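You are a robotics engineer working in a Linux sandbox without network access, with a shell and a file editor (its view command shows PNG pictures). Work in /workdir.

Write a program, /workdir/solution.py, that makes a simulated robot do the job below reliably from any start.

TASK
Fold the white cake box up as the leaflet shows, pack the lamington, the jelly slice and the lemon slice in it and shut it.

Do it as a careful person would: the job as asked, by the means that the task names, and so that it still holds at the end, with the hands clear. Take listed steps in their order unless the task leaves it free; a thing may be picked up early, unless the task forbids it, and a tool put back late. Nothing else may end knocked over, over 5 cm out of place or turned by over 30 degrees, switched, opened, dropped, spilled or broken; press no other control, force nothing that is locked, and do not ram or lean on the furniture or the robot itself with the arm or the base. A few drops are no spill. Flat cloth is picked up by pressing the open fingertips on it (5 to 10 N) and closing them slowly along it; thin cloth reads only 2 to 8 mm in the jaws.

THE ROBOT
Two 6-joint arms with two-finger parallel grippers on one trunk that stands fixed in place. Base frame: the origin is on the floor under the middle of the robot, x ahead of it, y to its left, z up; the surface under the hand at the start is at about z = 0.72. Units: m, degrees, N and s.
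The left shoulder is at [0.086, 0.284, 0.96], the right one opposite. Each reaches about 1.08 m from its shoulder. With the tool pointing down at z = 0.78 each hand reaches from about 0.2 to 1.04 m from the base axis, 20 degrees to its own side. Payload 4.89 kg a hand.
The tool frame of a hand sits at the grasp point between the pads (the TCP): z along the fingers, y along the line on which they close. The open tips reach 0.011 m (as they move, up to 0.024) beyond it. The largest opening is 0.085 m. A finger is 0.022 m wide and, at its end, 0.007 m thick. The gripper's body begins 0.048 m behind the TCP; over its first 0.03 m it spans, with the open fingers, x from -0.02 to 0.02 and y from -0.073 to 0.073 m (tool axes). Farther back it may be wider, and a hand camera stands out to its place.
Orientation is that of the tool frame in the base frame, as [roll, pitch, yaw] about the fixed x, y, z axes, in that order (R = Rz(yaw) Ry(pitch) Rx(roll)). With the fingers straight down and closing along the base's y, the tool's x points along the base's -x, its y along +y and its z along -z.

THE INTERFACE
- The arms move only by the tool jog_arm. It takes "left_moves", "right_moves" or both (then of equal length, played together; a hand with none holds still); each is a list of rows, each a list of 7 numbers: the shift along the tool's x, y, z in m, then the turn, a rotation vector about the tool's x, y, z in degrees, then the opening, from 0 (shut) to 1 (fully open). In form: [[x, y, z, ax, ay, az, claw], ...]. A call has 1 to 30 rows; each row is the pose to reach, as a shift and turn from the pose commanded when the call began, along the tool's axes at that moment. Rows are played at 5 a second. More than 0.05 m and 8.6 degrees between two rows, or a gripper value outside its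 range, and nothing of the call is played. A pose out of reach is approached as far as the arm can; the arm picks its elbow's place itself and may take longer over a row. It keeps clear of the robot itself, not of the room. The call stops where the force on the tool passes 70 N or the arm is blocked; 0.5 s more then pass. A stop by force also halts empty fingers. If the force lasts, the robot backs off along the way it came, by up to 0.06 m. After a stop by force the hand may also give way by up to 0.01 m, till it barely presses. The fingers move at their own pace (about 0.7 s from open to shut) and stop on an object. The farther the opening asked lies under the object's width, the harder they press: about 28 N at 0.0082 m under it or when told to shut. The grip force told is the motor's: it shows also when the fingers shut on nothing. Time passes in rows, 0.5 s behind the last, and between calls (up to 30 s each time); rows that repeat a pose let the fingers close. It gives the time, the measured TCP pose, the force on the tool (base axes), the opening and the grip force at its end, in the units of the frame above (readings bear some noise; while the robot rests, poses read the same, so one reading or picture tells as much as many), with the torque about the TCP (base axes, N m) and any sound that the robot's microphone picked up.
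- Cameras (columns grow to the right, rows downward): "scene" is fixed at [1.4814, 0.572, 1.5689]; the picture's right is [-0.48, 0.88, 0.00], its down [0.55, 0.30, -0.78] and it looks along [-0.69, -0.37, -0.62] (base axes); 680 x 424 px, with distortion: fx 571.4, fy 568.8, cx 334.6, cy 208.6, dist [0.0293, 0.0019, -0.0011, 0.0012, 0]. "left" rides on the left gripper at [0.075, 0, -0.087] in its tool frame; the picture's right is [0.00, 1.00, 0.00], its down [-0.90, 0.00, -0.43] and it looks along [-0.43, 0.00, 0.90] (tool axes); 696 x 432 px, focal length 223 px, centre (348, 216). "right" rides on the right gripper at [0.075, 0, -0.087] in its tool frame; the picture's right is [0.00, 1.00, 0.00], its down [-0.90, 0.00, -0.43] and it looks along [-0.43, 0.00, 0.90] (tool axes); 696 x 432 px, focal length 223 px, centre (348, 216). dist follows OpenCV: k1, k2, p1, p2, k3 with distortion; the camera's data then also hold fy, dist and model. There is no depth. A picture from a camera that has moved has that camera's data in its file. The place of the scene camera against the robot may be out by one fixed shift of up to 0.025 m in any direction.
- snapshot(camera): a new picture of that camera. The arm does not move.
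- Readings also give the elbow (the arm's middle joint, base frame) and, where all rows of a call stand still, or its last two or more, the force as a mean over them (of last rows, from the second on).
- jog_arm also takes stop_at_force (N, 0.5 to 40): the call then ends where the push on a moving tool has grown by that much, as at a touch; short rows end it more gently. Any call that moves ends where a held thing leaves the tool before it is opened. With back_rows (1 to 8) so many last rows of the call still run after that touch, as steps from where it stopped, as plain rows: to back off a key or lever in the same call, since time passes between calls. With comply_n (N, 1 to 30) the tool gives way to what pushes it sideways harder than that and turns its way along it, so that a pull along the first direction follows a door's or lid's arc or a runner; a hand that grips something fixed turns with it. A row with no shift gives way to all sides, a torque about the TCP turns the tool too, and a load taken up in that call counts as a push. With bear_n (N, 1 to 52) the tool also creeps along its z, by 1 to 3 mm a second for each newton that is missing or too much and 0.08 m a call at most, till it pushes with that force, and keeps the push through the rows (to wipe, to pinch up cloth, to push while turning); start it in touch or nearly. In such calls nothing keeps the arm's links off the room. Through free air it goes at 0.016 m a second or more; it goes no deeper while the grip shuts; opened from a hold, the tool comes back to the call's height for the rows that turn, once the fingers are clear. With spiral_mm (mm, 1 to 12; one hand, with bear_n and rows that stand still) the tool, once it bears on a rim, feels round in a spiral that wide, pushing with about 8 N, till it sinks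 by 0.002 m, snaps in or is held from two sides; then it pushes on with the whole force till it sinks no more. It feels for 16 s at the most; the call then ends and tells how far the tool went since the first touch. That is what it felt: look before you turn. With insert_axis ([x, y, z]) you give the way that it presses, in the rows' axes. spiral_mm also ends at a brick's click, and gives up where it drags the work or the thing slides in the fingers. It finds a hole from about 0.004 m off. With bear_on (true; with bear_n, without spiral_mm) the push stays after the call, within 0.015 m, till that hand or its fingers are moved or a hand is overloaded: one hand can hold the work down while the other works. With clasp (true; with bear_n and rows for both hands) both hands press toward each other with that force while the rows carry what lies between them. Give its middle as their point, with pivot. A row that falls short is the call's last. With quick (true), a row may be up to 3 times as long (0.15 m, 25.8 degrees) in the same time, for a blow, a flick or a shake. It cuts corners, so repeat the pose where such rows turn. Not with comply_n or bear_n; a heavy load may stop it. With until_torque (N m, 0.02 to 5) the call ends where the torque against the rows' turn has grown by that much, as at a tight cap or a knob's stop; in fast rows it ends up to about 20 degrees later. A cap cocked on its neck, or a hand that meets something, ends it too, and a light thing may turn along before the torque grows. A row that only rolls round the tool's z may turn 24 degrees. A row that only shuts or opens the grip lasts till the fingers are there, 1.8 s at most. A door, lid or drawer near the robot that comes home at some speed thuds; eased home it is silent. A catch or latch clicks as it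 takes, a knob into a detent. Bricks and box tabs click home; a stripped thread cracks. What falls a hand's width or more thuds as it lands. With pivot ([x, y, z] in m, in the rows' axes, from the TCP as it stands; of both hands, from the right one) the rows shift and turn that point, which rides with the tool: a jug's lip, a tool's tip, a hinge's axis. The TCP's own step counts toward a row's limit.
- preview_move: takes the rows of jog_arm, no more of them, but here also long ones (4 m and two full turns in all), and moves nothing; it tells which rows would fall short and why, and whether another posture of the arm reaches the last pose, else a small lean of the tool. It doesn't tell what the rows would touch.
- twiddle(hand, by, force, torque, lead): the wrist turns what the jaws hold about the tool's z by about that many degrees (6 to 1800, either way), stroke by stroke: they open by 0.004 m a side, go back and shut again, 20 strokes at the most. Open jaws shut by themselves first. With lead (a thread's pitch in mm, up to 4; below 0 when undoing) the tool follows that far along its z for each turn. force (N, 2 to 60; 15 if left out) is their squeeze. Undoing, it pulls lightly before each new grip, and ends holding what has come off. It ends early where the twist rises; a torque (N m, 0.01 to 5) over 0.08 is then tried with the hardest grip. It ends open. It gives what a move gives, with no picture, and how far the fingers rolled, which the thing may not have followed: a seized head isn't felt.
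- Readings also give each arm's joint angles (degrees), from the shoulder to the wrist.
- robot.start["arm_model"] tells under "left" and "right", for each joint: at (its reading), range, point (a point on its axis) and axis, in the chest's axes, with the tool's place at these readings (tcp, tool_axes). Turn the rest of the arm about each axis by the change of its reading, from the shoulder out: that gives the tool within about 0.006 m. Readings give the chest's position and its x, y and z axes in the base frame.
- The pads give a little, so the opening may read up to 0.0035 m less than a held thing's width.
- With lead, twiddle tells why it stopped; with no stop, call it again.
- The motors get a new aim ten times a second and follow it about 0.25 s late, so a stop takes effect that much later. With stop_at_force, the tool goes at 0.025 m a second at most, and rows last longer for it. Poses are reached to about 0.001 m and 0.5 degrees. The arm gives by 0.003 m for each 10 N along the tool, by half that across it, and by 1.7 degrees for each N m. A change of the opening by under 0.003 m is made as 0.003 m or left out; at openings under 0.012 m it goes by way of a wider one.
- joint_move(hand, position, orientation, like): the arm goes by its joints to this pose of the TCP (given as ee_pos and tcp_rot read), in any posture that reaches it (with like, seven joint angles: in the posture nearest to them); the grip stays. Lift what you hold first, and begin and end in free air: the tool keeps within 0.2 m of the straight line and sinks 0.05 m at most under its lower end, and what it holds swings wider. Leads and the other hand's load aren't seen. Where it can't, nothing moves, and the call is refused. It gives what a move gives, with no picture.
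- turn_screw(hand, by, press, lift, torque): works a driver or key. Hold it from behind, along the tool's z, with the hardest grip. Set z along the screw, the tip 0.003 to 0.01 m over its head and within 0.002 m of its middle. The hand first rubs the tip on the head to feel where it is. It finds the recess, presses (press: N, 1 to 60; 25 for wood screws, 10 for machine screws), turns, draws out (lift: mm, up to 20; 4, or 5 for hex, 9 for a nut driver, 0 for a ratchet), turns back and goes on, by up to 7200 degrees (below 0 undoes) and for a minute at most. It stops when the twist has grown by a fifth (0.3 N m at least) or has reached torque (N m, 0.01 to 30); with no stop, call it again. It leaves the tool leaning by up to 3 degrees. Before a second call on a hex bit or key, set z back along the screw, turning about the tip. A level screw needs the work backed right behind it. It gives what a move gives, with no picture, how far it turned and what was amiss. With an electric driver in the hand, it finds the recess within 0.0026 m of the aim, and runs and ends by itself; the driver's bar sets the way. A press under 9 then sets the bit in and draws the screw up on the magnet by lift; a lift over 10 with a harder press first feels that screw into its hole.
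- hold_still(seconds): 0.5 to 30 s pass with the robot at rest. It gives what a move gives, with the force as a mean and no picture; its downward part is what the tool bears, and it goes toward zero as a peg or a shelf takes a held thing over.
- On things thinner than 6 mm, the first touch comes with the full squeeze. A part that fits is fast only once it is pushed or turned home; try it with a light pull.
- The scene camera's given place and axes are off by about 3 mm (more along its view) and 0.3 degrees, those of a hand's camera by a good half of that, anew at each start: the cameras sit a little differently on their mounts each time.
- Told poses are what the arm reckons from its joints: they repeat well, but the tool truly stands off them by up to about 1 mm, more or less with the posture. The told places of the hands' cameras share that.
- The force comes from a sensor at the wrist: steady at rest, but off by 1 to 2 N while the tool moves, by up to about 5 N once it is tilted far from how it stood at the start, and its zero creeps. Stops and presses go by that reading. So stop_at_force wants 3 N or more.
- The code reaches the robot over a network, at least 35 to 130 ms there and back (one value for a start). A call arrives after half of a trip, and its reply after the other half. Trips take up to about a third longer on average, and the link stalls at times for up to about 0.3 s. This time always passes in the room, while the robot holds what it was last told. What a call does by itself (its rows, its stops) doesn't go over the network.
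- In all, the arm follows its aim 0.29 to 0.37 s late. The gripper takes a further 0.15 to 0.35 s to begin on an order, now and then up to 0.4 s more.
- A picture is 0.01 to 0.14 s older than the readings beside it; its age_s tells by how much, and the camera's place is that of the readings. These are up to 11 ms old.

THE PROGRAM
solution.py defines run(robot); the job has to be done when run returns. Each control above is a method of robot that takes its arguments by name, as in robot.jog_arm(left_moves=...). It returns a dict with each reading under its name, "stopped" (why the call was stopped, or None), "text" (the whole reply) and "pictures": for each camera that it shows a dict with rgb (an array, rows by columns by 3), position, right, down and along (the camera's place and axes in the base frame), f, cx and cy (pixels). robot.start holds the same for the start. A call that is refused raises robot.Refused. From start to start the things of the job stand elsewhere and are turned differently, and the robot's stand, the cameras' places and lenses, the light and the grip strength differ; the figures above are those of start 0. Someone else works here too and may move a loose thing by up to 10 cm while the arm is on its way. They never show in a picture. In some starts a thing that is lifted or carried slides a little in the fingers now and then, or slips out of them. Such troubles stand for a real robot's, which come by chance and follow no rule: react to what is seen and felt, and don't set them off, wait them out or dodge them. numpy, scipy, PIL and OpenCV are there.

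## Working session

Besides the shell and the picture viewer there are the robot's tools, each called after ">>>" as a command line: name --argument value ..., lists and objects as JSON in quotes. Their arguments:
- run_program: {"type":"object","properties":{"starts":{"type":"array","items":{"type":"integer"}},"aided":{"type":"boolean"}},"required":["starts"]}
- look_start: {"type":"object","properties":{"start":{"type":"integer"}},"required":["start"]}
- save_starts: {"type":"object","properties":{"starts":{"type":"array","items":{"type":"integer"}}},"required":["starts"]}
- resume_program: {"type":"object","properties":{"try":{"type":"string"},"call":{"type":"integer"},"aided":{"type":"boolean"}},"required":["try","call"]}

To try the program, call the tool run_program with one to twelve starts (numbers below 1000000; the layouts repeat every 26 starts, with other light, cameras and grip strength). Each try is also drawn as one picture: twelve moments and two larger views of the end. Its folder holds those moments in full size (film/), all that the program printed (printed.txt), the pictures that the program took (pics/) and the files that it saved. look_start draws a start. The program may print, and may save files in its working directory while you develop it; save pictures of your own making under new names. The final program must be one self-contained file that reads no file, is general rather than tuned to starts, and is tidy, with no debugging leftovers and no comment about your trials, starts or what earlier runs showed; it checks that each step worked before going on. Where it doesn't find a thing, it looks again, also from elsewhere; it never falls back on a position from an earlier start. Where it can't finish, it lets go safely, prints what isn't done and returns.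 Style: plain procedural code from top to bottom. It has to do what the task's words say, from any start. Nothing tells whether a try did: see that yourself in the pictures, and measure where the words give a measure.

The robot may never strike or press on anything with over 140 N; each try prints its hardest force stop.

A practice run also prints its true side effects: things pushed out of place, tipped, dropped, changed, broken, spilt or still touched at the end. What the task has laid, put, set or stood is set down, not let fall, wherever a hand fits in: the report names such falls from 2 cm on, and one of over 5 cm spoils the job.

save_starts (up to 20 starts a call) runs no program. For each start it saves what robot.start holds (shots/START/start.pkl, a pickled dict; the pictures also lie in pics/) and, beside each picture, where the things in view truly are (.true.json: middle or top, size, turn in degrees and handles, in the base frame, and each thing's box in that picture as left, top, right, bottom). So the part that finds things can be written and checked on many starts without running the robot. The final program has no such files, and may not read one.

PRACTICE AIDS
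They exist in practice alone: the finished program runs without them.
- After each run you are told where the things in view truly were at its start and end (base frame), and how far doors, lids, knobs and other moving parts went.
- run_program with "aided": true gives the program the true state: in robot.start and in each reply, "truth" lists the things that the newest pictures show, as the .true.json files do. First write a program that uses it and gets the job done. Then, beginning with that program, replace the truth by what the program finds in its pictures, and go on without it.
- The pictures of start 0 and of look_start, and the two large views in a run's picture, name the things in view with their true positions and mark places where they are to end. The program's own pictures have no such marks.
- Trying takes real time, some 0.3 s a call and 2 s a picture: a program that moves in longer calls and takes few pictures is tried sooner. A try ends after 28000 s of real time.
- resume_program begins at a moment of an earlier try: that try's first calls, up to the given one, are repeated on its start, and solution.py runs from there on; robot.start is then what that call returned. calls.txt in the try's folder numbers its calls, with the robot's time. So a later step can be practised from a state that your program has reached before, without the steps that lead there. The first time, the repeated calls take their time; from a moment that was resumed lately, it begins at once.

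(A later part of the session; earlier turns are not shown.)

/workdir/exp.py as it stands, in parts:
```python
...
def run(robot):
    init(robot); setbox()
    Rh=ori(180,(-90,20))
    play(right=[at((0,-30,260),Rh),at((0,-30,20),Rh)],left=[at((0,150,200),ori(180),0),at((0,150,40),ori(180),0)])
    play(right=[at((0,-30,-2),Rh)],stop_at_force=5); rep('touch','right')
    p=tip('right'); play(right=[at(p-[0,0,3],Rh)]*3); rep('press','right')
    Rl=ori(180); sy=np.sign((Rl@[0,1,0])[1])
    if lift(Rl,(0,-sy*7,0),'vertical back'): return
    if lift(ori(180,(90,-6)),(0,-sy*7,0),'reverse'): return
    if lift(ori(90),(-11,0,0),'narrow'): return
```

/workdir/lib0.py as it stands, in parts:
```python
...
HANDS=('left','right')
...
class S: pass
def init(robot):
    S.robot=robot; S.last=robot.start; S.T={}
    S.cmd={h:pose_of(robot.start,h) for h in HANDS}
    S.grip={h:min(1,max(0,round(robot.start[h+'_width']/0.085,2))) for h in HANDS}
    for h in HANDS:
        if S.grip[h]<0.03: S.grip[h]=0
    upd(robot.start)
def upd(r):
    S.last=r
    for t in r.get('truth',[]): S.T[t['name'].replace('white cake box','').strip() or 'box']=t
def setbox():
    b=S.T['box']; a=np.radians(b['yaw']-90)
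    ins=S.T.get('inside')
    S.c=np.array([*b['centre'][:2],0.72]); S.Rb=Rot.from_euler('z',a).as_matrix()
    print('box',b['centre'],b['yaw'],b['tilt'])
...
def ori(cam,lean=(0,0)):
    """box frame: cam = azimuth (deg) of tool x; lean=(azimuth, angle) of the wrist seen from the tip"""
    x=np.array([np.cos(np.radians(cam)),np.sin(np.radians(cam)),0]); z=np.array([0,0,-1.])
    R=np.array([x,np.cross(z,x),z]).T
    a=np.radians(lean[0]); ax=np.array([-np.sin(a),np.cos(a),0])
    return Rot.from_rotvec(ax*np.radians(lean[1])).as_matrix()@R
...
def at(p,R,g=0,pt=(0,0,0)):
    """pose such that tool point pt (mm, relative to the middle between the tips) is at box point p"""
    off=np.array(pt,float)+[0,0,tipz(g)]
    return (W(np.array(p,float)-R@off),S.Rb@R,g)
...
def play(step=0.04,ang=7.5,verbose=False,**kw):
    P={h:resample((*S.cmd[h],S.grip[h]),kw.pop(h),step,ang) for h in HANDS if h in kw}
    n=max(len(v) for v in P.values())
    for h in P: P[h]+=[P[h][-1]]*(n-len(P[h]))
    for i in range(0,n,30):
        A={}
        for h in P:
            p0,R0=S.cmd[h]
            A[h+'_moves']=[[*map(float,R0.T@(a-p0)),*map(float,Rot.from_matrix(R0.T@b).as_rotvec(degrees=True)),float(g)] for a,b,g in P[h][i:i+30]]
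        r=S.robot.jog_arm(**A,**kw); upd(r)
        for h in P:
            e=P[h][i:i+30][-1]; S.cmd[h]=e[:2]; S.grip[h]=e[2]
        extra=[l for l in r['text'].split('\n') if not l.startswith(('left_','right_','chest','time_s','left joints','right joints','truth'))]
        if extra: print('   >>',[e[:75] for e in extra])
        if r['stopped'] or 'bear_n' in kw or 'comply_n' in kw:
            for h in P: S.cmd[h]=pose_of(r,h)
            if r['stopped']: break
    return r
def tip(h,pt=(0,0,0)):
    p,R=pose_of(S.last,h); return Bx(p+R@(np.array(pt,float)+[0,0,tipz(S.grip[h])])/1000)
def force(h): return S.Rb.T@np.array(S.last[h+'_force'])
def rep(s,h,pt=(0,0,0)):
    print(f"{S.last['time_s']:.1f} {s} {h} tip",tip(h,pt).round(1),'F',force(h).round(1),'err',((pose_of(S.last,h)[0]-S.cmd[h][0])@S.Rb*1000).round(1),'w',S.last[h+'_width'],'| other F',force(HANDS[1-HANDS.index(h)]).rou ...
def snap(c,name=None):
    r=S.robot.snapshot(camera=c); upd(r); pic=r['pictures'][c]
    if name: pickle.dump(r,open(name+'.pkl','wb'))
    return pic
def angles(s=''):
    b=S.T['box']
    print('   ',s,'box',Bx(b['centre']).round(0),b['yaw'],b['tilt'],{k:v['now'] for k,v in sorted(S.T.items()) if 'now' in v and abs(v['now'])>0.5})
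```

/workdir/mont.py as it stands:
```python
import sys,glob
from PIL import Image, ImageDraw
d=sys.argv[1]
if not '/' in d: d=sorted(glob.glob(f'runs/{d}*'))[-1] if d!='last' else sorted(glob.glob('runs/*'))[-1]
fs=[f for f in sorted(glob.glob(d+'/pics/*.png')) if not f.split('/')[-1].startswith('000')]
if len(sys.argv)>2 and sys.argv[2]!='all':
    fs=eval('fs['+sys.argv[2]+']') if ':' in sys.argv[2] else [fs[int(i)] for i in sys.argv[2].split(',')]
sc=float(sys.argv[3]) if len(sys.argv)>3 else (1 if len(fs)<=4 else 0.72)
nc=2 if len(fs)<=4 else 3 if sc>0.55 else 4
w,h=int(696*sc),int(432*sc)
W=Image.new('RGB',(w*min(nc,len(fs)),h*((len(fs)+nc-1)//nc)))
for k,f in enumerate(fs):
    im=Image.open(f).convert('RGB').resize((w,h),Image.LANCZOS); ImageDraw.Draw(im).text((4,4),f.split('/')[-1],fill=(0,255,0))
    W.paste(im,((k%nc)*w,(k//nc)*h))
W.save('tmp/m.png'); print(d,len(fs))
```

>>> run_program --starts '[0]' --aided true

```text
start 0: the program ran to its end; ended at 59 s after 48 calls; force stops 0; side effects: cake box is still touched; picture: runs/006_start0/film.png
truly, at the start (base frame, m): white cake box middle [0.63, 0.129, 0.721], turned 111.0 degrees; lamington middle [0.946, 0.124, 0.743], turned 146.0 degrees; white cake box inside top [0.628, 0.129, 0.723], turned 111.0 degrees; jelly slice middle [0.9, 0.065, 0.742], turned 139.0 degrees; lemon slice middle [0.854, 0.006, 0.742], turned 144.0 degrees; cake box leaflet middle [0.645, -0.236, 0.853], turned -174.0 degrees; white cake box right front ear middle [0.697, 0.27, 0.721], turned to -0.0 degrees (shut 90.0, open 0.0); white cake box right side middle [0.592, 0.231, 0.721], turned to -0.0 degrees (shut 90.0, open 0.0); white cake box left back ear middle [0.563, -0.011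, 0.721], turned to 0.0 degrees (shut 90.0, open 0.0); white cake box left lid wing middle [0.454, -0.041, 0.721], turned to 0.0 degrees (shut 90.0, open 0.0); white cake box right back ear middle [0.487, 0.191, 0.721], turned to 0.0 degrees (shut 90.0, open 0.0); white cake box left side middle [0.668, 0.028, 0.721], turned to -0.0 degrees (shut 90.0, open 0.0); white cake box lid middle [0.423, 0.051, 0.721], turned to 0.0 degrees (shut 90.0, open 0.0); white cake box front wall middle [0.736, 0.169, 0.721], turned to -0.0 degrees (shut 90.0, open 0.0); white cake box back wall middle [0.524, 0.089, 0.721], turned to -0.0 degrees (shut 90.0, open 0.0); white cake box wall top middle [0.764, 0.18, 0.721], turned to -0.0 degrees (shut 90.0, open 0.0)
truly, at the end (base frame, m): white cake box middle [0.632, 0.123, 0.721], turned 110.0 degrees; lamington middle [0.946, 0.124, 0.743], turned 146.0 degrees; white cake box inside top [0.631, 0.122, 0.723], turned 110.0 degrees; jelly slice middle [0.9, 0.065, 0.742], turned 139.0 degrees; lemon slice middle [0.854, 0.006, 0.742], turned 144.0 degrees; white cake box right side middle [0.595, 0.224, 0.722], turned to 0.2 degrees (shut 90.0, open 0.0); white cake box left side middle [0.669, 0.021, 0.722], turned to 0.0 degrees (shut 90.0, open 0.0); white cake box back wall middle [0.526, 0.084, 0.722], turned to 0.0 degrees (shut 90.0, open 0.0); white cake box front wall middle [0.739, 0.161, 0.722], turned to 0.0 degrees (shut 90.0, open 0.0); white cake box right back ear middle [0.49, 0.186, 0.722], turned to 0.0 degrees (shut 90.0, open 0.0); white cake box right front ear middle [0.701, 0.263, 0.722], turned to 0.0 degrees (shut 90.0, open 0.0); white cake box left back ear middle [0.563, -0.017, 0.722], turned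 to 0.0 degrees (shut 90.0, open 0.0); white cake box left front ear middle [0.775, 0.06, 0.722], turned to 0.0 degrees (shut 90.0, open 0.0); white cake box wall top middle [0.767, 0.172, 0.722], turned to -0.0 degrees (shut 90.0, open 0.0); white cake box inner wall middle [0.794, 0.182, 0.722], turned to -0.0 degrees (shut 90.0, open 0.0); white cake box lid middle [0.424, 0.047, 0.721], turned to -0.0 degrees (shut 90.0, open 0.0)
truly, parts that move: white cake box right front ear turns from 90 (shut) to 0 (open) degrees: -0 at the start, -0 to -0 on the way, 0 at the end; white cake box right side turns from 90 (shut) to 0 (open) degrees: -0 at the start, -0 to 0.2 on the way, 0.2 at the end; white cake box left back ear turns from 90 (shut) to 0 (open) degrees: 0 at the start, 0 to 0 on the way, 0 at the end; white cake box left lid wing turns from 90 (shut) to 0 (open) degrees: 0 at the start, 0 to 0 on the way, 0 at the end; white cake box right back ear turns from 90 (shut) to 0 (open) degrees: 0 at the start, 0 to 0 on the way, 0 at the end; white cake box left side turns from 90 (shut) to 0 (open) degrees: -0 at the start, -0 to -0 on the way, 0 at the end; white cake box lid turns from 90 (shut) to 0 (open) degrees: 0 at the start, 0 to 0 on the way, -0 at the end; white cake box front wall turns from 90 (shut) to 0 (open) degrees: -0 at the start, -0 to -0 on the way, 0 at the end
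p [  0.7 129.6  -0.1] F [-0.1  0.9 -0.2] err [ 0.7 -0.5 -0.4] w 0.0 | other F [0.6 0.4 0.9]
34.8 edge left tip [ -0.4 128.7  -0.2] F [0.1 0.5 0.3] err [-0.3 -0.4 -0.5] w 0.0 | other F [0.6 0.1 0.7]
35.8 4 left tip [ -0.2 127.7   3.9] F [-0.4 -0.  -0.2] err [-0.1 -0.3 -0.1] w 0.0 | other F [0.6 0.4 0.7]
     box [ 0. -5.  2.] 110.0 0 {}
36.9 8 left tip [ -0.2 127.5   7. ] F [-0.5 -0.  -0.6] err [-0.2 -0.1 -0.7] w 0.0 | other F [1.1 0.2 0.9]
     box [ 0. -5.  2.] 110.0 0 {}
38.1 14 left tip [  0.2 126.4  12.8] F [-0.3  0.1 -0.4] err [ 0.3 -0.2 -0.3] w 0.0 | other F [0.8 0.3 0.6]
     box [ 0. -5.  2.] 110.0 0 {}
39.5 22 left tip [  0.5 124.   19.5] F [ 0.1  0.3 -0.2] err [ 0.5 -0.3 -0.7] w 0.0 | other F [0.8 0.3 0.5]
     box [ 0. -5.  2.] 110.0 0 {}
   >> ['stopped in row 1 (left hand): the force on the tool changed by as much as w']
44.3 narrow table left tip [  0.3 142.4  -0.1] F [-0.2  0.5  0.3] err [0. 0. 0.] w 0.0 | other F [0.7 0.3 1.2]
45.7 edge left tip [ -0.2 136.    0.2] F [-0.4  0.1  0.3] err [-0.1 -1.  -0.4] w 0.0 | other F [0.7 0.3 1. ]
46.7 edge left tip [ -0.1 135.    0.3] F [-0.3  0.3 -0.1] err [-0.1 -1.  -0.3] w 0.0 | other F [0.5 0.5 1.1]
47.8 edge left tip [ -0.1 134.1   0.5] F [-0.   0.2 -0.5] err [-0.1 -0.8 -0.1] w 0.0 | other F [0.7 0.5 1.2]
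48.8 edge left tip [  0.1 133.3   0.1] F [-0.6  0.1 -0.4] err [ 0.1 -0.7 -0.5] w 0.0 | other F [0.5 0.2 1.2]
49.8 edge left tip [  0.6 132.1   0.3] F [ 0.1 -0.   0. ] err [ 0.7 -0.8 -0.3] w 0.0 | other F [1.  0.3 1.1]
50.9 edge left tip [  0.3 131.3   0.4] F [-0.3  0.1 -0.1] err [ 0.3 -0.7 -0.2] w 0.0 | other F [0.7 0.3 1.1]
51.9 edge left tip [ -0.6 129.9   0.4] F [-0.2  0.8  0.1] err [-0.5 -1.1 -0.2] w 0.0 | other F [0.6 0.1 1.3]
52.9 edge left tip [ -0.3 129.3   0.3] F [-0.3  0.4 -0.3] err [-0.2 -0.7 -0.3] w 0.0 | other F [0.7 0.1 1.1]
54.0 edge left tip [ -0.2 128.3   0.3] F [-0.1  0.9  0.2] err [-0.2 -0.7 -0.3] w 0.0 | other F [0.7 0.2 0.9]
55.0 4 left tip [ -0.4 127.3   4.4] F [-0.3  0.6  0.4] err [-0.4 -0.6  0.1] w 0.0 | other F [0.5 0.  1.4]
     box [-0. -6.  1.] 110.0 0 {}
56.0 8 left tip [ -0.2 126.6   8.4] F [-0.1 -0.1 -0.3] err [-0.2 -0.9  0.4] w 0.0 | other F [0.6 0.3 1. ]
     box [-0. -6.  1.] 110.0 0 {}
57.2 14 left tip [ -0.  126.2  14.2] F [-0.4 -0.  -0.6] err [-0.  -0.2  0.8] w 0.0 | other F [0.2 0.3 1.6]
     box [-0. -6.  1.] 110.0 0 {}
58.7 22 left tip [ -0.  123.2  20.4] F [ 0.4  0.1 -0.5] err [-0.  -0.9 -0.1] w 0.0 | other F [0.7 0.5 1.2]
     box [-0. -6.  1.] 110.0 0 {}
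```

```bash
cd /workdir; head -8 runs/006_start0/printed.txt | cut -c1-150
```

```text
box [0.63, 0.129, 0.721] 111.0 0
   >> ['stopped in row 1 (right hand): the force on the tool changed by as much as ']
4.8 touch right tip [ -0.6 -29.6   4.3] F [0.6 0.2 2.5] err [0. 0. 0.] w 0.0 | other F [-0.1  0.3  0. ]
6.1 press right tip [ -0.6 -29.5   3.8] F [-0.7  0.5  6.8] err [-0.   0.1  2.6] w 0.0 | other F [-0.5  0.1  0.2]
   >> ['stopped in row 1 (left hand): the force on the tool changed by as much as w']
8.4 vertical back table left tip [ -0.6 142.6  -0.1] F [-0.2  0.6  0.4] err [0. 0. 0.] w 0.0 | other F [0.9 0.2 2.2]
9.8 edge left tip [  0.2 137.    0.4] F [-0.1  0.4 -0.3] err [ 0.2 -0.  -0.2] w 0.0 | other F [1.1 0.6 2.1]
10.9 edge left tip [  0.5 136.2   0.4] F [-0.4  0.4 -0.6] err [ 0.4  0.2 -0.2] w 0.0 | other F [0.6 0.5 2.1]
```

```bash
cd /workdir; python3 - <<'EOF'
s=open('exp.py').read()
s=s.replace("p=tip('right'); play(right=[at(p-[0,0,3],Rh)]*3); rep('press','right')","play(right=[(*S.cmd['right'],0)]*5,bear_n=20,bear_on=True,insert_axis=list(map(float,Rh.T@[0,0,-1]))); rep('bear','right'); angles()")
s=s.replace("y=137","y=136")
open('exp.py','w').write(s)
EOF
cat lib0.py exp.py > solution.py
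```

```text
(no output)
```

>>> run_program --starts '[0]' --aided true

```text
start 0: the program ran to its end; ended at 50 s after 39 calls; force stops 0; side effects: cake box is still touched; picture: runs/007_start0/film.png
truly, at the start (base frame, m): white cake box middle [0.63, 0.129, 0.721], turned 111.0 degrees; lamington middle [0.946, 0.124, 0.743], turned 146.0 degrees; white cake box inside top [0.628, 0.129, 0.723], turned 111.0 degrees; jelly slice middle [0.9, 0.065, 0.742], turned 139.0 degrees; lemon slice middle [0.854, 0.006, 0.742], turned 144.0 degrees; cake box leaflet middle [0.645, -0.236, 0.853], turned -174.0 degrees; white cake box right front ear middle [0.697, 0.27, 0.721], turned to -0.0 degrees (shut 90.0, open 0.0); white cake box right side middle [0.592, 0.231, 0.721], turned to -0.0 degrees (shut 90.0, open 0.0); white cake box left back ear middle [0.563, -0.011, 0.721], turned to 0.0 degrees (shut 90.0, open 0.0); white cake box left lid wing middle [0.454, -0.041, 0.721], turned to 0.0 degrees (shut 90.0, open 0.0); white cake box right back ear middle [0.487, 0.191, 0.721], turned to 0.0 degrees (shut 90.0, open 0.0); white cake box left side middle [0.668, 0.028, 0.721], turned to -0.0 degrees (shut 90.0, open 0.0); white cake box lid middle [0.423, 0.051, 0.721], turned to 0.0 degrees (shut 90.0, open 0.0); white cake box front wall middle [0.736, 0.169, 0.721], turned to -0.0 degrees (shut 90.0, open 0.0); white cake box back wall middle [0.524, 0.089, 0.721], turned to -0.0 degrees (shut 90.0, open 0.0); white cake box wall top middle [0.764, 0.18, 0.721], turned to -0.0 degrees (shut 90.0, open 0.0)
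truly, at the end (base frame, m): white cake box middle [0.631, 0.129, 0.721], turned 111.0 degrees; lamington middle [0.946, 0.124, 0.743], turned 146.0 degrees; white cake box inside top [0.629, 0.129, 0.723], turned 111.0 degrees; jelly slice middle [0.9, 0.065, 0.742], turned 139.0 degrees; lemon slice middle [0.854, 0.006, 0.742], turned 144.0 degrees; white cake box right side middle [0.593, 0.231, 0.722], turned to 0.7 degrees (shut 90.0, open 0.0); white cake box left side middle [0.669, 0.028, 0.721], turned to 0.0 degrees (shut 90.0, open 0.0); white cake box back wall middle [0.525, 0.089, 0.721], turned to 0.0 degrees (shut 90.0, open 0.0); white cake box front wall middle [0.737, 0.169, 0.721], turned to -0.0 degrees (shut 90.0, open 0.0); white cake box right back ear middle [0.487, 0.191, 0.722], turned to 0.0 degrees (shut 90.0, open 0.0); white cake box right front ear middle [0.698, 0.27, 0.722], turned to 0.0 degrees (shut 90.0, open 0.0); white cake box left back ear middle [0.564, -0.011, 0.722], turned to 0.0 degrees (shut 90.0, open 0.0); white cake box left front ear middle [0.774, 0.068, 0.722], turned to -0.0 degrees (shut 90.0, open 0.0); white cake box wall top middle [0.765, 0.18, 0.722], turned to -0.0 degrees (shut 90.0, open 0.0); white cake box inner wall middle [0.792, 0.19, 0.722], turned to -0.0 degrees (shut 90.0, open 0.0); white cake box lid middle [0.424, 0.051, 0.721], turned to -0.0 degrees (shut 90.0, open 0.0)
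truly, parts that move: white cake box right front ear turns from 90 (shut) to 0 (open) degrees: -0 at the start, -0 to -0 on the way, 0 at the end; white cake box right side turns from 90 (shut) to 0 (open) degrees: -0 at the start, -0 to 7.7 on the way, 0.7 at the end; white cake box left back ear turns from 90 (shut) to 0 (open) degrees: 0 at the start, 0 to 0 on the way, 0 at the end; white cake box left lid wing turns from 90 (shut) to 0 (open) degrees: 0 at the start, 0 to 0 on the way, 0 at the end; white cake box right back ear turns from 90 (shut) to 0 (open) degrees: 0 at the start, 0 to 0 on the way, 0 at the end; white cake box left side turns from 90 (shut) to 0 (open) degrees: -0 at the start, -0 to -0 on the way, 0 at the end; white cake box lid turns from 90 (shut) to 0 (open) degrees: 0 at the start, 0 to 0 on the way, -0 at the end; white cake box front wall turns from 90 (shut) to 0 (open) degrees: -0 at the start, -0 to -0 on the way, -0 at the end
0.   0.4  0.7] err [0.7 0.3 0.1] w 0.0 | other F [-3.7  0.  19.2]
27.4 edge left tip [  0.6 134.1   0. ] F [-0.6  0.7  0.1] err [ 0.5 -0.8 -0.4] w 0.0 | other F [-3.7  0.6 19.4]
28.5 edge left tip [  0.7 133.7   0.1] F [0.2 2.3 0.3] err [ 0.6 -0.3 -0.3] w 0.0 | other F [-3.6  0.1 19.3]
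29.5 edge left tip [  0.6 133.6   0.2] F [0.  3.4 0.3] err [ 0.5  0.5 -0.2] w 0.0 | other F [-3.7  0.2 19.4]
30.5 edge left tip [  0.6 133.3   0.2] F [-0.3  5.8  0.4] err [ 0.5  1.2 -0.2] w 0.0 | other F [-3.4  0.  19.2]
31.6 4 left tip [  0.6 133.1   3.1] F [-0.4  6.3 -1.1] err [ 0.5  1.1 -1. ] w 0.0 | other F [-3.7 -0.4 19.2]
     box [ 1. -0.  1.] 111.0 0 {'right side': 3.3}
32.6 8 left tip [  0.7 132.7   7.2] F [ 0.5  5.9 -1.8] err [ 0.6  1.2 -0.6] w 0.0 | other F [-3.5 -0.3 19.4]
     box [ 1. -0.  1.] 111.0 0 {'right side': 7.7}
33.8 14 left tip [  0.5 130.1  13.2] F [-0.2 -0.5 -0.6] err [ 0.4 -0.3 -0. ] w 0.0 | other F [-3.  -0.1 19.1]
     box [ 1. -0.  1.] 111.0 0 {}
35.3 22 left tip [  0.8 127.4  20.1] F [-0.3  0.6 -0.2] err [ 0.6 -0.7 -0.2] w 0.0 | other F [-3.4  0.  19.1]
     box [ 1. -0.  1.] 111.0 0 {}
   >> ['stopped in row 1 (left hand): the force on the tool changed by as much as w']
40.0 narrow table left tip [ -0.4 141.6  -0.1] F [-0.1  0.3  0.6] err [0. 0. 0.] w 0.0 | other F [-2.9 -0.2 19. ]
41.4 edge left tip [  1.3 136.7   0.8] F [-0.   0.4 -0.6] err [1.2 0.7 0.2] w 0.0 | other F [-3.   0.1 19.3]
42.5 edge left tip [  1.2 134.5   0.7] F [-0.3  0.4  0.2] err [ 1.1 -0.5  0.1] w 0.0 | other F [-2.7  0.4 19.2]
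43.5 edge left tip [  1.2 134.2   0.9] F [0.1 2.7 0.2] err [1.1 0.2 0.3] w 0.0 | other F [-2.7  0.1 19.2]
44.5 edge left tip [  1.2 134.2   0.9] F [-0.1  3.   0.1] err [1.1 1.2 0.3] w 0.0 | other F [-2.9 -0.1 19.3]
45.5 edge left tip [  1.1 134.1   0.8] F [-0.6  6.8  0. ] err [1.  2.  0.3] w 0.0 | other F [-2.6 -0.2 19.3]
46.6 4 left tip [  1.1 134.3   3.5] F [ 0.3  5.7 -1.4] err [ 1.   2.3 -0.7] w 0.0 | other F [-2.8 -0.4 19.3]
     box [ 1. -0.  1.] 111.0 0 {'right side': 3.1}
47.6 8 left tip [  0.7 131.9   7.3] F [-0.1  0.4 -0.6] err [ 0.6  0.4 -0.7] w 0.0 | other F [-3.1 -0.8 19.4]
     box [ 1. -0.  1.] 111.0 0 {'right side': 0.7}
48.8 14 left tip [  0.9 130.3  13.6] F [-0.5  0.1 -0.5] err [ 0.8 -0.1  0.2] w 0.0 | other F [-2.4 -0.1 19. ]
     box [ 1. -0.  1.] 111.0 0 {'right side': 0.7}
50.3 22 left tip [  0.8 128.4  20.9] F [-0.9  0.2 -0.3] err [0.7 0.3 0.4] w 0.0 | other F [-3.  -0.2 19.4]
     box [ 1. -0.  1.] 111.0 0 {'right side': 0.7}
```

```bash
cd /workdir; python3 - <<'EOF'
s=open('lib0.py').read()
s+='''
def ang(n): return S.T[n]['now']
def hold(h,p,R,f=20):
    play(**{h:[at((p[0],p[1],15),R)]})
    play(**{h:[at((p[0],p[1],-2),R)]},stop_at_force=4)
    play(**{h:[(*S.cmd[h],0)]*4},bear_n=f,bear_on=True,insert_axis=list(map(float,R.T@[0,0,-1]))); rep('hold',h)
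'''
s=s.replace("        if extra: print('   >>',[e[:75] for e in extra])","        extra=[e[:90] for e in extra if 'as much as was asked' not in e]\n        if extra: print('   >>',extra)")
open('lib0.py','w').write(s)
EOF
cat > exp.py <<'EOF'
def lift(Rl,g,pt,pre,name,sg=1,h='left'):
    part='right side' if sg>0 else 'left side'
    mv=lambda L,**k: play(**{h:[at((0,sg*y,z),Rl,g,pt) for y,z in L]},**k)
    mv([(146,30),(139,8)])
    mv([(139,-4)],stop_at_force=3)
    z=tip(h,pt)[2]+0.3
    y=134-pre
    mv([(y,z)]*2,step=0.002); rep(name+' edge',h,pt)
    for a in (4,8,12,16,20,25,30,40,50):
        rr=53-pre
        mv([(y-rr+rr*np.cos(np.radians(a)),z+rr*np.sin(np.radians(a)))],step=0.002); print(a,ang(part),tip(h,pt).round(1),force(h).round(1))
        if ang(part)<a-6: break
    snap(h)
    mv([(150,z+rr*np.sin(np.radians(a)))],step=0.01); angles('released')
    return ang(part)>8
def run(robot):
    init(robot); setbox()
    Rh=ori(180,(-90,25))
    play(right=[at((0,-60,260),Rh),at((0,-60,20),Rh)],left=[at((0,150,200),ori(180),0),at((0,150,40),ori(180),0)])
    hold('right',(0,-60),Rh,30)
    Rl=ori(180); sy=np.sign((Rl@[0,1,0])[1])
    if lift(ori(180,(90,3)),1,(0,sy*42.5,0),2.0,'pad 2'): return
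    if lift(Rl,0,(0,-sy*7,0),3.5,'back 3.5'): return
    if lift(ori(180,(90,3)),1,(0,sy*42.5,0),4.5,'pad 4.5'): return
    if lift(Rl,0,(0,-sy*7,0),5.5,'back 5.5'): return
EOF
cat lib0.py exp.py > solution.py
```

```text
(no output)
```

>>> run_program --starts '[0]' --aided true

```text
start 0: the program ran to its end; ended at 42 s after 35 calls; force stops 0; side effects: cake box is still touched; picture: runs/008_start0/film.png
truly, at the start (base frame, m): white cake box middle [0.63, 0.129, 0.721], turned 111.0 degrees; lamington middle [0.946, 0.124, 0.743], turned 146.0 degrees; white cake box inside top [0.628, 0.129, 0.723], turned 111.0 degrees; jelly slice middle [0.9, 0.065, 0.742], turned 139.0 degrees; lemon slice middle [0.854, 0.006, 0.742], turned 144.0 degrees; cake box leaflet middle [0.645, -0.236, 0.853], turned -174.0 degrees; white cake box right front ear middle [0.697, 0.27, 0.721], turned to -0.0 degrees (shut 90.0, open 0.0); white cake box right side middle [0.592, 0.231, 0.721], turned to -0.0 degrees (shut 90.0, open 0.0); white cake box left back ear middle [0.563, -0.011, 0.721], turned to 0.0 degrees (shut 90.0, open 0.0); white cake box left lid wing middle [0.454, -0.041, 0.721], turned to 0.0 degrees (shut 90.0, open 0.0); white cake box right back ear middle [0.487, 0.191, 0.721], turned to 0.0 degrees (shut 90.0, open 0.0); white cake box left side middle [0.668, 0.028, 0.721], turned to -0.0 degrees (shut 90.0, open 0.0); white cake box lid middle [0.423, 0.051, 0.721], turned to 0.0 degrees (shut 90.0, open 0.0); white cake box front wall middle [0.736, 0.169, 0.721], turned to -0.0 degrees (shut 90.0, open 0.0); white cake box back wall middle [0.524, 0.089, 0.721], turned to -0.0 degrees (shut 90.0, open 0.0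); white cake box wall top middle [0.764, 0.18, 0.721], turned to -0.0 degrees (shut 90.0, open 0.0)
truly, at the end (base frame, m): white cake box middle [0.632, 0.128, 0.721], turned 111.0 degrees; lamington middle [0.946, 0.124, 0.743], turned 146.0 degrees; white cake box inside top [0.63, 0.128, 0.723], turned 111.0 degrees; jelly slice middle [0.9, 0.065, 0.742], turned 139.0 degrees; lemon slice middle [0.854, 0.006, 0.742], turned 144.0 degrees; white cake box right side middle [0.593, 0.228, 0.73], turned to 19.5 degrees (shut 90.0, open 0.0); white cake box left side middle [0.67, 0.027, 0.722], turned to 0.0 degrees (shut 90.0, open 0.0); white cake box right back ear middle [0.488, 0.188, 0.73], turned to 0.0 degrees (shut 90.0, open 0.0); white cake box right front ear middle [0.699, 0.268, 0.73], turned to 0.0 degrees (shut 90.0, open 0.0); white cake box left front ear middle [0.775, 0.068, 0.722], turned to 0.0 degrees (shut 90.0, open 0.0); white cake box left back ear middle [0.565, -0.013, 0.722], turned to 0.0 degrees (shut 90.0, open 0.0); white cake box back wall middle [0.526, 0.088, 0.721], turned to 0.0 degrees (shut 90.0, open 0.0); white cake box front wall middle [0.737, 0.169, 0.722], turned to 0.0 degrees (shut 90.0, open 0.0); white cake box wall top middle [0.765, 0.18, 0.722], turned to -0.0 degrees (shut 90.0, open 0.0); white cake box inner wall middle [0.793, 0.19, 0.722], turned to -0.0 degrees (shut 90.0, open 0.0); white cake box left lid wing middle [0.457, -0.043, 0.722], turned to 0.0 degrees (shut 90.0, open 0.0)
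truly, parts that move: white cake box right front ear turns from 90 (shut) to 0 (open) degrees: -0 at the start, -0 to -0 on the way, 0 at the end; white cake box right side turns from 90 (shut) to 0 (open) degrees: -0 at the start, -0 to 47.5 on the way, 19.5 at the end; white cake box left back ear turns from 90 (shut) to 0 (open) degrees: 0 at the start, 0 to 0 on the way, 0 at the end; white cake box left lid wing turns from 90 (shut) to 0 (open) degrees: 0 at the start, 0 to 0 on the way, 0 at the end; white cake box right back ear turns from 90 (shut) to 0 (open) degrees: 0 at the start, 0 to 0 on the way, 0 at the end; white cake box left side turns from 90 (shut) to 0 (open) degrees: -0 at the start, -0 to -0 on the way, 0 at the end; white cake box lid turns from 90 (shut) to 0 (open) degrees: 0 at the start, 0 to 0 on the way, 0 at the end; white cake box front wall turns from 90 (shut) to 0 (open) degrees: -0 at the start, -0 to -0 on the way, 0 at the end
box [0.63, 0.129, 0.721] 111.0 0
6.9 hold right tip [  0.1 -59.8   3.4] F [-7.6 -0.1 29. ] err [0. 0. 0.] w 0.0 | other F [-0.8  0.4  0.3]
11.2 pad 2 edge left tip [ -0.6 134.1   0.4] F [0.1 5.5 1.6] err [-0.5  2.1 -0.3] w 0.0851 | other F [-4.9  0.9 28.9]
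4 2.5 [ -0.6 133.9   2.8] [-1.7  4.7 -1.6]
8 5.8 [ -0.6 133.5   5.6] [ 0.4  4.8 -2. ]
12 -0.0 [ -1.  131.5   9.9] [-0.3  0.8 -0.7]
    released box [0. 0. 1.] 111.0 0 {}
19.9 back 3.5 edge left tip [ -0.8 132.8   0.2] F [ 0.7  7.2 -0.2] err [-0.7  2.2 -0.1] w 0.0 | other F [-5.  -1.7 30.7]
4 2.6 [ -0.8 132.5   2.6] [ 0.9  7.8 -0.8]
8 6.0 [ -0.7 132.3   5.8] [ 1.   7.7 -2.4]
12 9.4 [ -0.8 131.9   8.8] [ 1.2  6.9 -1.9]
16 0.1 [ -0.3 128.2  14.1] [-0.3 -0.1 -0.6]
    released box [ 1. -0.  1.] 111.0 0 {}
29.8 pad 4.5 edge left tip [ -0.4 133.4   0.2] F [ 0.2 14.3  0.3] err [-0.1  3.8 -0.8] w 0.0856 | other F [-4.7 -2.1 30.5]
4 3.4 [ -0.3 133.1   3.5] [-0.6 13.5 -0.2]
8 6.6 [ -0.4 132.7   6.1] [-0.2 10.7 -1.3]
12 10.2 [ -0.5 132.2   9.4] [ 0.4 11.  -1.2]
16 13.4 [ -0.2 131.5  12.3] [-0.3 12.4 -1.6]
20 17.1 [ -0.3 130.2  15.6] [-0.6 12.8 -1.3]
25 22.4 [ -0.1 128.5  20.3] [-1.3 13.4 -0.3]
30 27.1 [ -0.  126.5  24.1] [-0.2 12.1  0.3]
40 37.8 [ -0.3 121.1  32.5] [-0.4 11.6  2.9]
50 47.5 [ -0.1 115.2  39.1] [-2.4 10.4  4.6]
    released box [ 2. -2.  1.] 111.0 0 {'right side': 19.5}
```

```bash
cd /workdir
cat > exp.py <<'EOF'
def side(sg,h,overs):
    o=HANDS[1-HANDS.index(h)]
    part='right side' if sg>0 else 'left side'
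    Rl=ori(180); sy=np.sign((Rl@[0,1,0])[1]); pt=(0,-sg*sy*7,0)
    Rh=ori(-90*sg,(-90*sg,15))
    play(**{o:[at((0,-sg*150,200),Rh),at((0,-sg*40,150),Rh),at((0,-sg*40,40),Rh)]})
    hold(o,(0,-sg*40),Rh,35)
    mv=lambda L,**k: play(**{h:[at((0,sg*y,z),Rl,0,pt) for y,z in L]},**k)
    mv([(146,150),(146,30),(139,8)])
    mv([(139,-4)],stop_at_force=3)
    z=tip(h,pt)[2]+0.3
    y=134-5
    mv([(y,z)]*2,step=0.002); rep(' edge',h,pt)
    y-=(15-sg*force(h)[1])/3.3
    mv([(y,z)]*2,step=0.002); rep(' edge',h,pt)
    rr=48
    for A in ((4,8,12),(16,20,25),(30,35,40)):
        mv([(y-rr+rr*np.cos(np.radians(a)),z+rr*np.sin(np.radians(a))) for a in A],step=0.002); print(A[-1],ang(part),tip(h,pt).round(1),force(h).round(1))
    for yy,zz in ((110,36),(100,38),(90,39)):
        mv([(yy,zz)],step=0.004); print(ang(part),tip(h,pt).round(1),force(h).round(1))
    for a in overs:
        a=np.radians(a)
        mv([(81.5+42*np.cos(a)+1.5*np.sin(a),1.5+42*np.sin(a)-1.5*np.cos(a))],step=0.004); a1=ang(part); f=force(h).round(1)
        mv([(115,40)],step=0.01); print('pushed',np.degrees(a),a1,f,'released',ang(part))
    upd(S.robot.hold_still(seconds=10)); print('10s',ang(part)); snap(h); angles()
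    mv([(130,150)])
    play(**{o:[at((0,-sg*40,150),Rh),at((0,-sg*150,200),ori(180))]})
def ear(sx,sg,h,overs):
    part=('right ' if sg>0 else 'left ')+('front' if sx>0 else 'back')+' ear'
    R=ori(180)
    def P(a,z=32,off=12):
        a=np.radians(a); u=np.array([np.cos(a),-np.sin(a)]); n=np.array([np.sin(a),np.cos(a)])
        p=np.array([83,81.5])+36*u+off*n
        return at((sx*p[0],sg*p[1],z),R)
    play(**{h:[P(-20,150),P(-20)]}); snap(h)
    a0=-20
    for a in overs:
        play(**{h:[P(b) for b in np.arange(a0,a+0.1,5)]}); a1=ang(part); f=force(h).round(1); angles()
        a0=a-50
        play(**{h:[P(b) for b in np.arange(a,a0-0.1,-10)]}); print(part,a,a1,f,'released',ang(part))
    play(**{h:[P(a0,150)]})
def run(robot):
    init(robot); setbox()
    play(right=[at((0,-200,330),ori(180))],left=[at((0,200,250),ori(180),0)])
    side(1,'left',(90,105,115,120))
    side(-1,'right',(120,))
    snap('scene')
    Rh=ori(-90,(-120,20))
    play(right=[at((-40,-20,150),Rh),at((-40,-20,40),Rh)]); hold('right',(-40,-20),Rh,20)
    ear(1,1,'left',(90,110,120))
    snap('scene'); angles()
EOF
cat lib0.py exp.py > solution.py
```

```text
(no output)
```

>>> run_program --starts '[0]' --aided true

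```text
start 0: the program ran to its end; ended at 135 s after 62 calls; force stops 1, the hardest at 71 N; side effects: cake box is still touched; picture: runs/009_start0/film.png
truly, at the start (base frame, m): white cake box middle [0.63, 0.129, 0.721], turned 111.0 degrees; lamington middle [0.946, 0.124, 0.743], turned 146.0 degrees; white cake box inside top [0.628, 0.129, 0.723], turned 111.0 degrees; jelly slice middle [0.9, 0.065, 0.742], turned 139.0 degrees; lemon slice middle [0.854, 0.006, 0.742], turned 144.0 degrees; cake box leaflet middle [0.645, -0.236, 0.853], turned -174.0 degrees; white cake box right front ear middle [0.697, 0.27, 0.721], turned to -0.0 degrees (shut 90.0, open 0.0); white cake box right side middle [0.592, 0.231, 0.721], turned to -0.0 degrees (shut 90.0, open 0.0); white cake box left back ear middle [0.563, -0.011, 0.721], turned to 0.0 degrees (shut 90.0, open 0.0); white cake box left lid wing middle [0.454, -0.041, 0.721], turned to 0.0 degrees (shut 90.0, open 0.0); white cake box right back ear middle [0.487, 0.191, 0.721], turned to 0.0 degrees (shut 90.0, open 0.0); white cake box left side middle [0.668, 0.028, 0.721], turned to -0.0 degrees (shut 90.0, open 0.0); white cake box lid middle [0.423, 0.051, 0.721], turned to 0.0 degrees (shut 90.0, open 0.0); white cake box front wall middle [0.736, 0.169, 0.721], turned to -0.0 degrees (shut 90.0, open 0.0); white cake box back wall middle [0.524, 0.089, 0.721], turned to -0.0 degrees (shut 90.0, open 0.0); white cake box wall top middle [0.764, 0.18, 0.721], turned to -0.0 degrees (shut 90.0, open 0.0)
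truly, at the end (base frame, m): white cake box middle [0.641, 0.11, 0.721], turned 109.0 degrees; lamington middle [0.946, 0.124, 0.743], turned 146.0 degrees; white cake box inside top [0.639, 0.109, 0.723], turned 109.0 degrees; jelly slice middle [0.9, 0.065, 0.742], turned 139.0 degrees; lemon slice middle [0.854, 0.006, 0.742], turned 144.0 degrees; white cake box back wall middle [0.533, 0.073, 0.722], turned to 0.0 degrees (shut 90.0, open 0.0); white cake box left side middle [0.675, 0.007, 0.722], turned to 0.0 degrees (shut 90.0, open 0.0); white cake box right side middle [0.608, 0.205, 0.74], turned to 43.1 degrees (shut 90.0, open 0.0); white cake box right front ear middle [0.699, 0.215, 0.761], turned to 78.8 degrees (shut 90.0, open 0.0); white cake box left back ear middle [0.569, -0.029, 0.722], turned to 0.2 degrees (shut 90.0, open 0.0); white cake box right back ear middle [0.502, 0.169, 0.74], turned to 0.0 degrees (shut 90.0, open 0.0); white cake box front wall middle [0.748, 0.146, 0.722], turned to 0.1 degrees (shut 90.0, open 0.0); white cake box lid middle [0.431, 0.039, 0.722], turned to -0.0 degrees (shut 90.0, open 0.0); white cake box wall top middle [0.776, 0.155, 0.722], turned to -0.0 degrees (shut 90.0, open 0.0); white cake box left front ear middle [0.782, 0.043, 0.722], turned to 0.2 degrees (shut 90.0, open 0.0); white cake box inner wall middle [0.804, 0.165, 0.722], turned to -0.0 degrees (shut 90.0, open 0.0)
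truly, parts that move: white cake box right front ear turns from 90 (shut) to 0 (open) degrees: -0 at the start, -0 to 149.2 on the way, 78.8 at the end; white cake box right side turns from 90 (shut) to 0 (open) degrees: -0 at the start, -0 to 98.4 on the way, 43.1 at the end; white cake box left back ear turns from 90 (shut) to 0 (open) degrees: 0 at the start, 0 to 0.2 on the way, 0.2 at the end; white cake box left lid wing turns from 90 (shut) to 0 (open) degrees: 0 at the start, 0 to 0 on the way, 0 at the end; white cake box right back ear turns from 90 (shut) to 0 (open) degrees: 0 at the start, 0 to 0 on the way, 0 at the end; white cake box left side turns from 90 (shut) to 0 (open) degrees: -0 at the start, -0 to 0.1 on the way, 0 at the end; white cake box lid turns from 90 (shut) to 0 (open) degrees: 0 at the start, 0 to 0 on the way, -0 at the end; white cake box front wall turns from 90 (shut) to 0 (open) degrees: -0 at the start, -0 to 0.2 on the way, 0.1 at the end
3. ] err [0. 0. 0.] w 0.0 | other F [0.2 0.6 0.2]
   >> ['stops so far: 1, the hardest at 71 N']
   >> ['stops so far: 1, the hardest at 71 N']
   >> ['stops so far: 1, the hardest at 71 N']
74.3  edge right tip [  -0.5 -128.7    3. ] F [ 0.4 -0.1  1.3] err [-0.4  0.2 -0.5] w 0.0 | other F [-6.7  3.  35.7]
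   >> ['stops so far: 1, the hardest at 71 N']
75.7  edge right tip [   0.2 -124.     3. ] F [ 0.2 -0.5  1. ] err [ 0.3  0.5 -0.5] w 0.0 | other F [-6.8  3.2 35.9]
   >> ['stops so far: 1, the hardest at 71 N']
12 -0.0 [   0.2 -123.1   13.8] [-0.1  0.1 -0.5]
   >> ['stops so far: 1, the hardest at 71 N']
25 -0.0 [   0.  -119.1   23.7] [ 0.3 -0.2 -0.1]
   >> ['stops so far: 1, the hardest at 71 N']
40 -0.0 [   0.2 -113.1   34.3] [ 0.1 -0.  -0.6]
   >> ['stops so far: 1, the hardest at 71 N']
-0.0 [   0.2 -109.5   36. ] [ 0.1  0.2 -0.2]
   >> ['stops so far: 1, the hardest at 71 N']
-0.0 [  0.3 -99.8  37.8] [ 0.2 -0.2  0.2]
   >> ['stops so far: 1, the hardest at 71 N']
-0.0 [ -0.2 -89.4  39.4] [ 0.5 -0.1 -0.2]
   >> ['stops so far: 1, the hardest at 71 N']
   >> ['stops so far: 1, the hardest at 71 N']
pushed 119.99999999999999 -0.0 [ 0.1 -0.3 -0.2] released -0.0
10s -0.0
     box [  2. -22.   1.] 109.0 0 {'right side': 45.6}
   >> ['stops so far: 1, the hardest at 71 N']
   >> ['stops so far: 1, the hardest at 71 N']
   >> ['stops so far: 1, the hardest at 71 N']
   >> ['stops so far: 1, the hardest at 71 N']
   >> ['stops so far: 1, the hardest at 71 N']
   >> ['stops so far: 1, the hardest at 71 N']
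113.8 hold right tip [-40.2 -20.4   6.1] F [-5.2  0.5 20.2] err [0. 0. 0.] w 0.0 | other F [-0.5 -0.2 -0.5]
   >> ['stops so far: 1, the hardest at 71 N']
   >> ['stops so far: 1, the hardest at 71 N']
     box [  2. -22.   1.] 109.0 0 {'right front ear': 117.9, 'right side': 52.0}
   >> ['stops so far: 1, the hardest at 71 N']
right front ear 90 117.9 [1.9 0.  0.5] released 76.2
   >> ['stops so far: 1, the hardest at 71 N']
     box [  3. -23.   1.] 109.0 0 {'right front ear': 139.8, 'right side': 43.5}
   >> ['stops so far: 1, the hardest at 71 N']
right front ear 110 139.8 [0.8 0.8 1.4] released 83.2
   >> ['stops so far: 1, the hardest at 71 N']
     box [  3. -23.   1.] 109.0 0 {'right front ear': 149.2, 'right side': 43.2}
   >> ['stops so far: 1, the hardest at 71 N']
right front ear 120 149.2 [ 0.4 -0.   0.3] released 88.3
   >> ['stops so far: 1, the hardest at 71 N']
     box [  3. -22.   1.] 109.0 0 {'right front ear': 78.8, 'right side': 43.1}
```

```bash
cd /workdir; head -18 $(ls -d runs/* | tail -1)/printed.txt | cut -c1-150; python3 mont.py last
```

```text
box [0.63, 0.129, 0.721] 111.0 0
9.9 hold right tip [ -0.5 -39.8   5.3] F [-10.3  -0.8  34.3] err [0. 0. 0.] w 0.0 | other F [-0.1  0.1 -0.4]
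16.1  edge left tip [ -0.6 132.7   0. ] F [0.1 9.9 3. ] err [-0.6  3.4 -0.2] w 0.0 | other F [-9.7 -1.  36. ]
17.1  edge left tip [ -0.6 132.2  -0. ] F [ 0.  13.5  3.8] err [-0.6  4.4 -0.2] w 0.0 | other F [-9.4 -1.2 36. ]
12 9.3 [ -0.5 131.    8.7] [ 0.2 12.8 -0.8]
25 21.8 [ -0.4 127.5  19.3] [ 0.2 13.9  0.1]
40 36.7 [ -0.2 120.7  31.3] [-0.1 13.9  4.2]
46.4 [ -0.3 114.4  37.5] [-0.8 13.2  7. ]
59.7 [ -0.4 104.6  44.7] [-2.2 15.8 17.9]
73.5 [-0.4 92.8 49.1] [-6.  13.  27.5]
pushed 90.0 83.9 [-4.3  6.5 20.4] released 47.2
pushed 105.00000000000001 98.4 [-4.   1.1 22.7] released 47.8
   >> ['stops so far: 1, the hardest at 71 N', 'stopped in row 11 (left hand): the force on the tool passed its limit at 71 N (the reading']
   >> ['stops so far: 1, the hardest at 71 N']
pushed 115.0 71.0 [-0.6  1.5  0.4] released 47.7
   >> ['stops so far: 1, the hardest at 71 N']
   >> ['stops so far: 1, the hardest at 71 N']
pushed 119.99999999999999 47.2 [-0.1  0.5 -0.1] released 45.6
runs/009_start0 5
```

View /workdir/tmp/m.png

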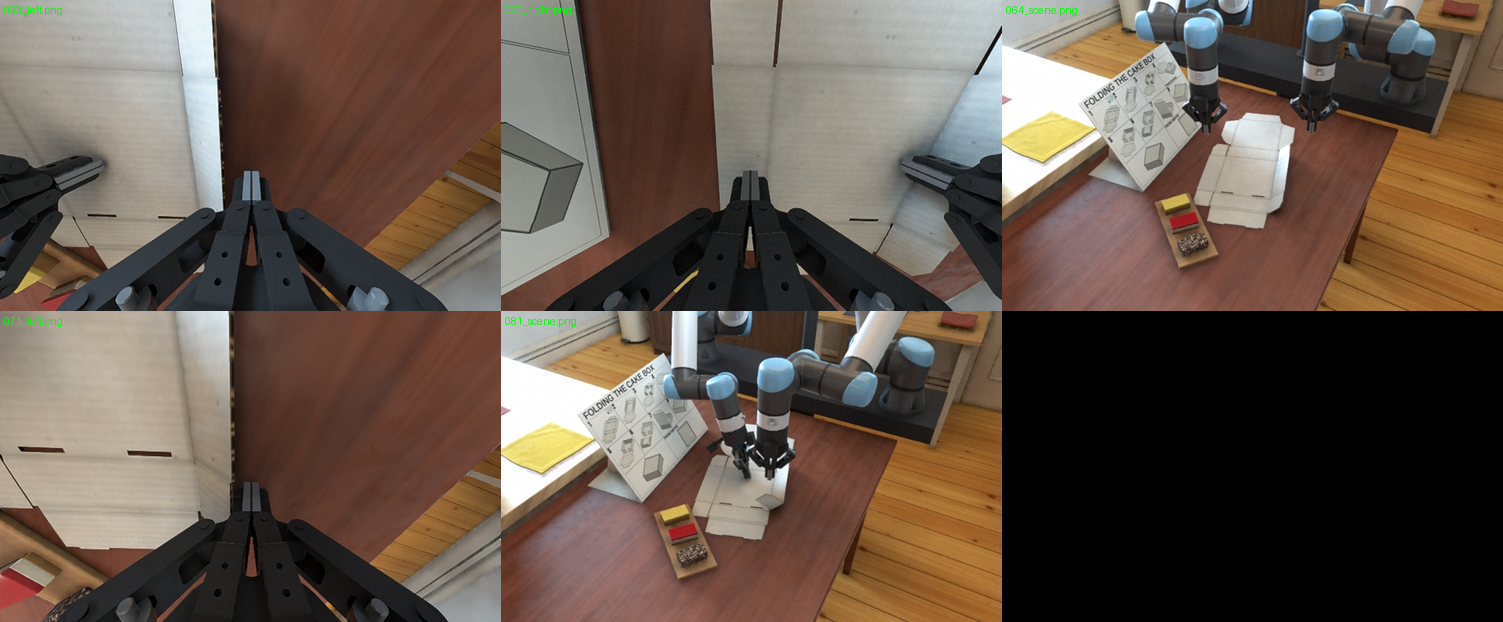

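```bash
cd /workdir; sed -i "s/if 'as much as was asked' not in e\]/if 'as much as was asked' not in e and 'stops so far' not in e]/" lib0.py; cat > exp.py <<'EOF'
def side(sg,h,overs):
    o=HANDS[1-HANDS.index(h)]
    part='right side' if sg>0 else 'left side'
    Rl=ori(90*sg); pt=(-11,0,0)
    Rh=ori(-90*sg,(-90*sg,12))
    play(**{o:[at((0,-sg*150,200),Rh),at((0,-sg*35,150),Rh),at((0,-sg*35,40),Rh)]})
    hold(o,(0,-sg*35),Rh,35)
    mv=lambda L,R=Rl,**k: play(**{h:[at((0,sg*y,z),R,0,pt) for y,z in L]},**k)
    mv([(146,150),(146,30),(139,8)])
    mv([(139,-4)],stop_at_force=3)
    z=tip(h,pt)[2]+0.4
    y=134-5
    mv([(y,z)]*2,step=0.002); rep(' edge',h,pt)
    y-=(15-sg*force(h)[1])/3.3
    mv([(y,z)]*2,step=0.002); rep(' edge',h,pt)
    rr=50
    for A in ((4,8,12),(16,20,25),(30,35,40,45,50)):
        mv([(y-rr+rr*np.cos(np.radians(a)),z+rr*np.sin(np.radians(a))) for a in A],step=0.003); print(A[-1],ang(part),tip(h,pt).round(1),force(h).round(1))
    R2=ori(90*sg,(90*sg,12))
    mv([(128,48),(142,40)],step=0.006); print('set',ang(part))
    mv([(140,5)],R2,step=0.01)
    for yy,zz in ((130,9),(122,20),(112,30),(100,37),(90,39)):
        mv([(yy,zz)],R2,step=0.004); print(ang(part),tip(h,pt).round(1),force(h).round(1))
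    for a in overs:
        a=np.radians(a)
        mv([(81.5+42*np.cos(a)+1.5*np.sin(a),1.5+42*np.sin(a)-1.5*np.cos(a))],R2,step=0.004); a1=ang(part); f=force(h).round(1)
        mv([(83,41),(120,35)],R2,step=0.01); print('pushed',np.degrees(a),a1,f,'released',ang(part))
    upd(S.robot.hold_still(seconds=10)); print('10s',ang(part)); snap(h); angles()
    mv([(130,150)])
    play(**{o:[at((0,-sg*35,150),Rh),at((0,-sg*150,200),ori(-90*sg))]})
def ear(sx,sg,h,overs):
    part=('right ' if sg>0 else 'left ')+('front' if sx>0 else 'back')+' ear'
    R=ori(90*sg)
    def P(a,z=32,off=12):
        a=np.radians(a); u=np.array([np.cos(a),-np.sin(a)]); n=np.array([np.sin(a),np.cos(a)])
        p=np.array([83,81.5])+36*u+off*n
        return at((sx*p[0],sg*p[1],z),R)
    play(**{h:[P(-20,150),P(-20)]}); snap(h)
    a0=-20
    for a in overs:
        play(**{h:[P(b) for b in np.arange(a0,a+0.1,5)]}); a1=ang(part); f=force(h).round(1); angles()
        a0=a-60
        play(**{h:[P(b) for b in np.arange(a,a0-0.1,-10)]}); print(part,a,a1,f,'released',ang(part))
    play(**{h:[P(a0,150)]})
def run(robot):
    init(robot); setbox()
    play(right=[at((0,-200,330),ori(180))],left=[at((0,200,250),ori(180),0)])
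    side(1,'left',(90,105,115,125))
    side(-1,'right',(125,))
    snap('scene')
    Rh=ori(-90,(-120,20))
    play(right=[at((-40,-20,150),Rh),at((-40,-20,40),Rh)]); hold('right',(-40,-20),Rh,20)
    ear(1,1,'left',(90,110,120,130))
    snap('scene'); angles()
EOF
cat lib0.py exp.py > solution.py
```

```text
(no output)
```

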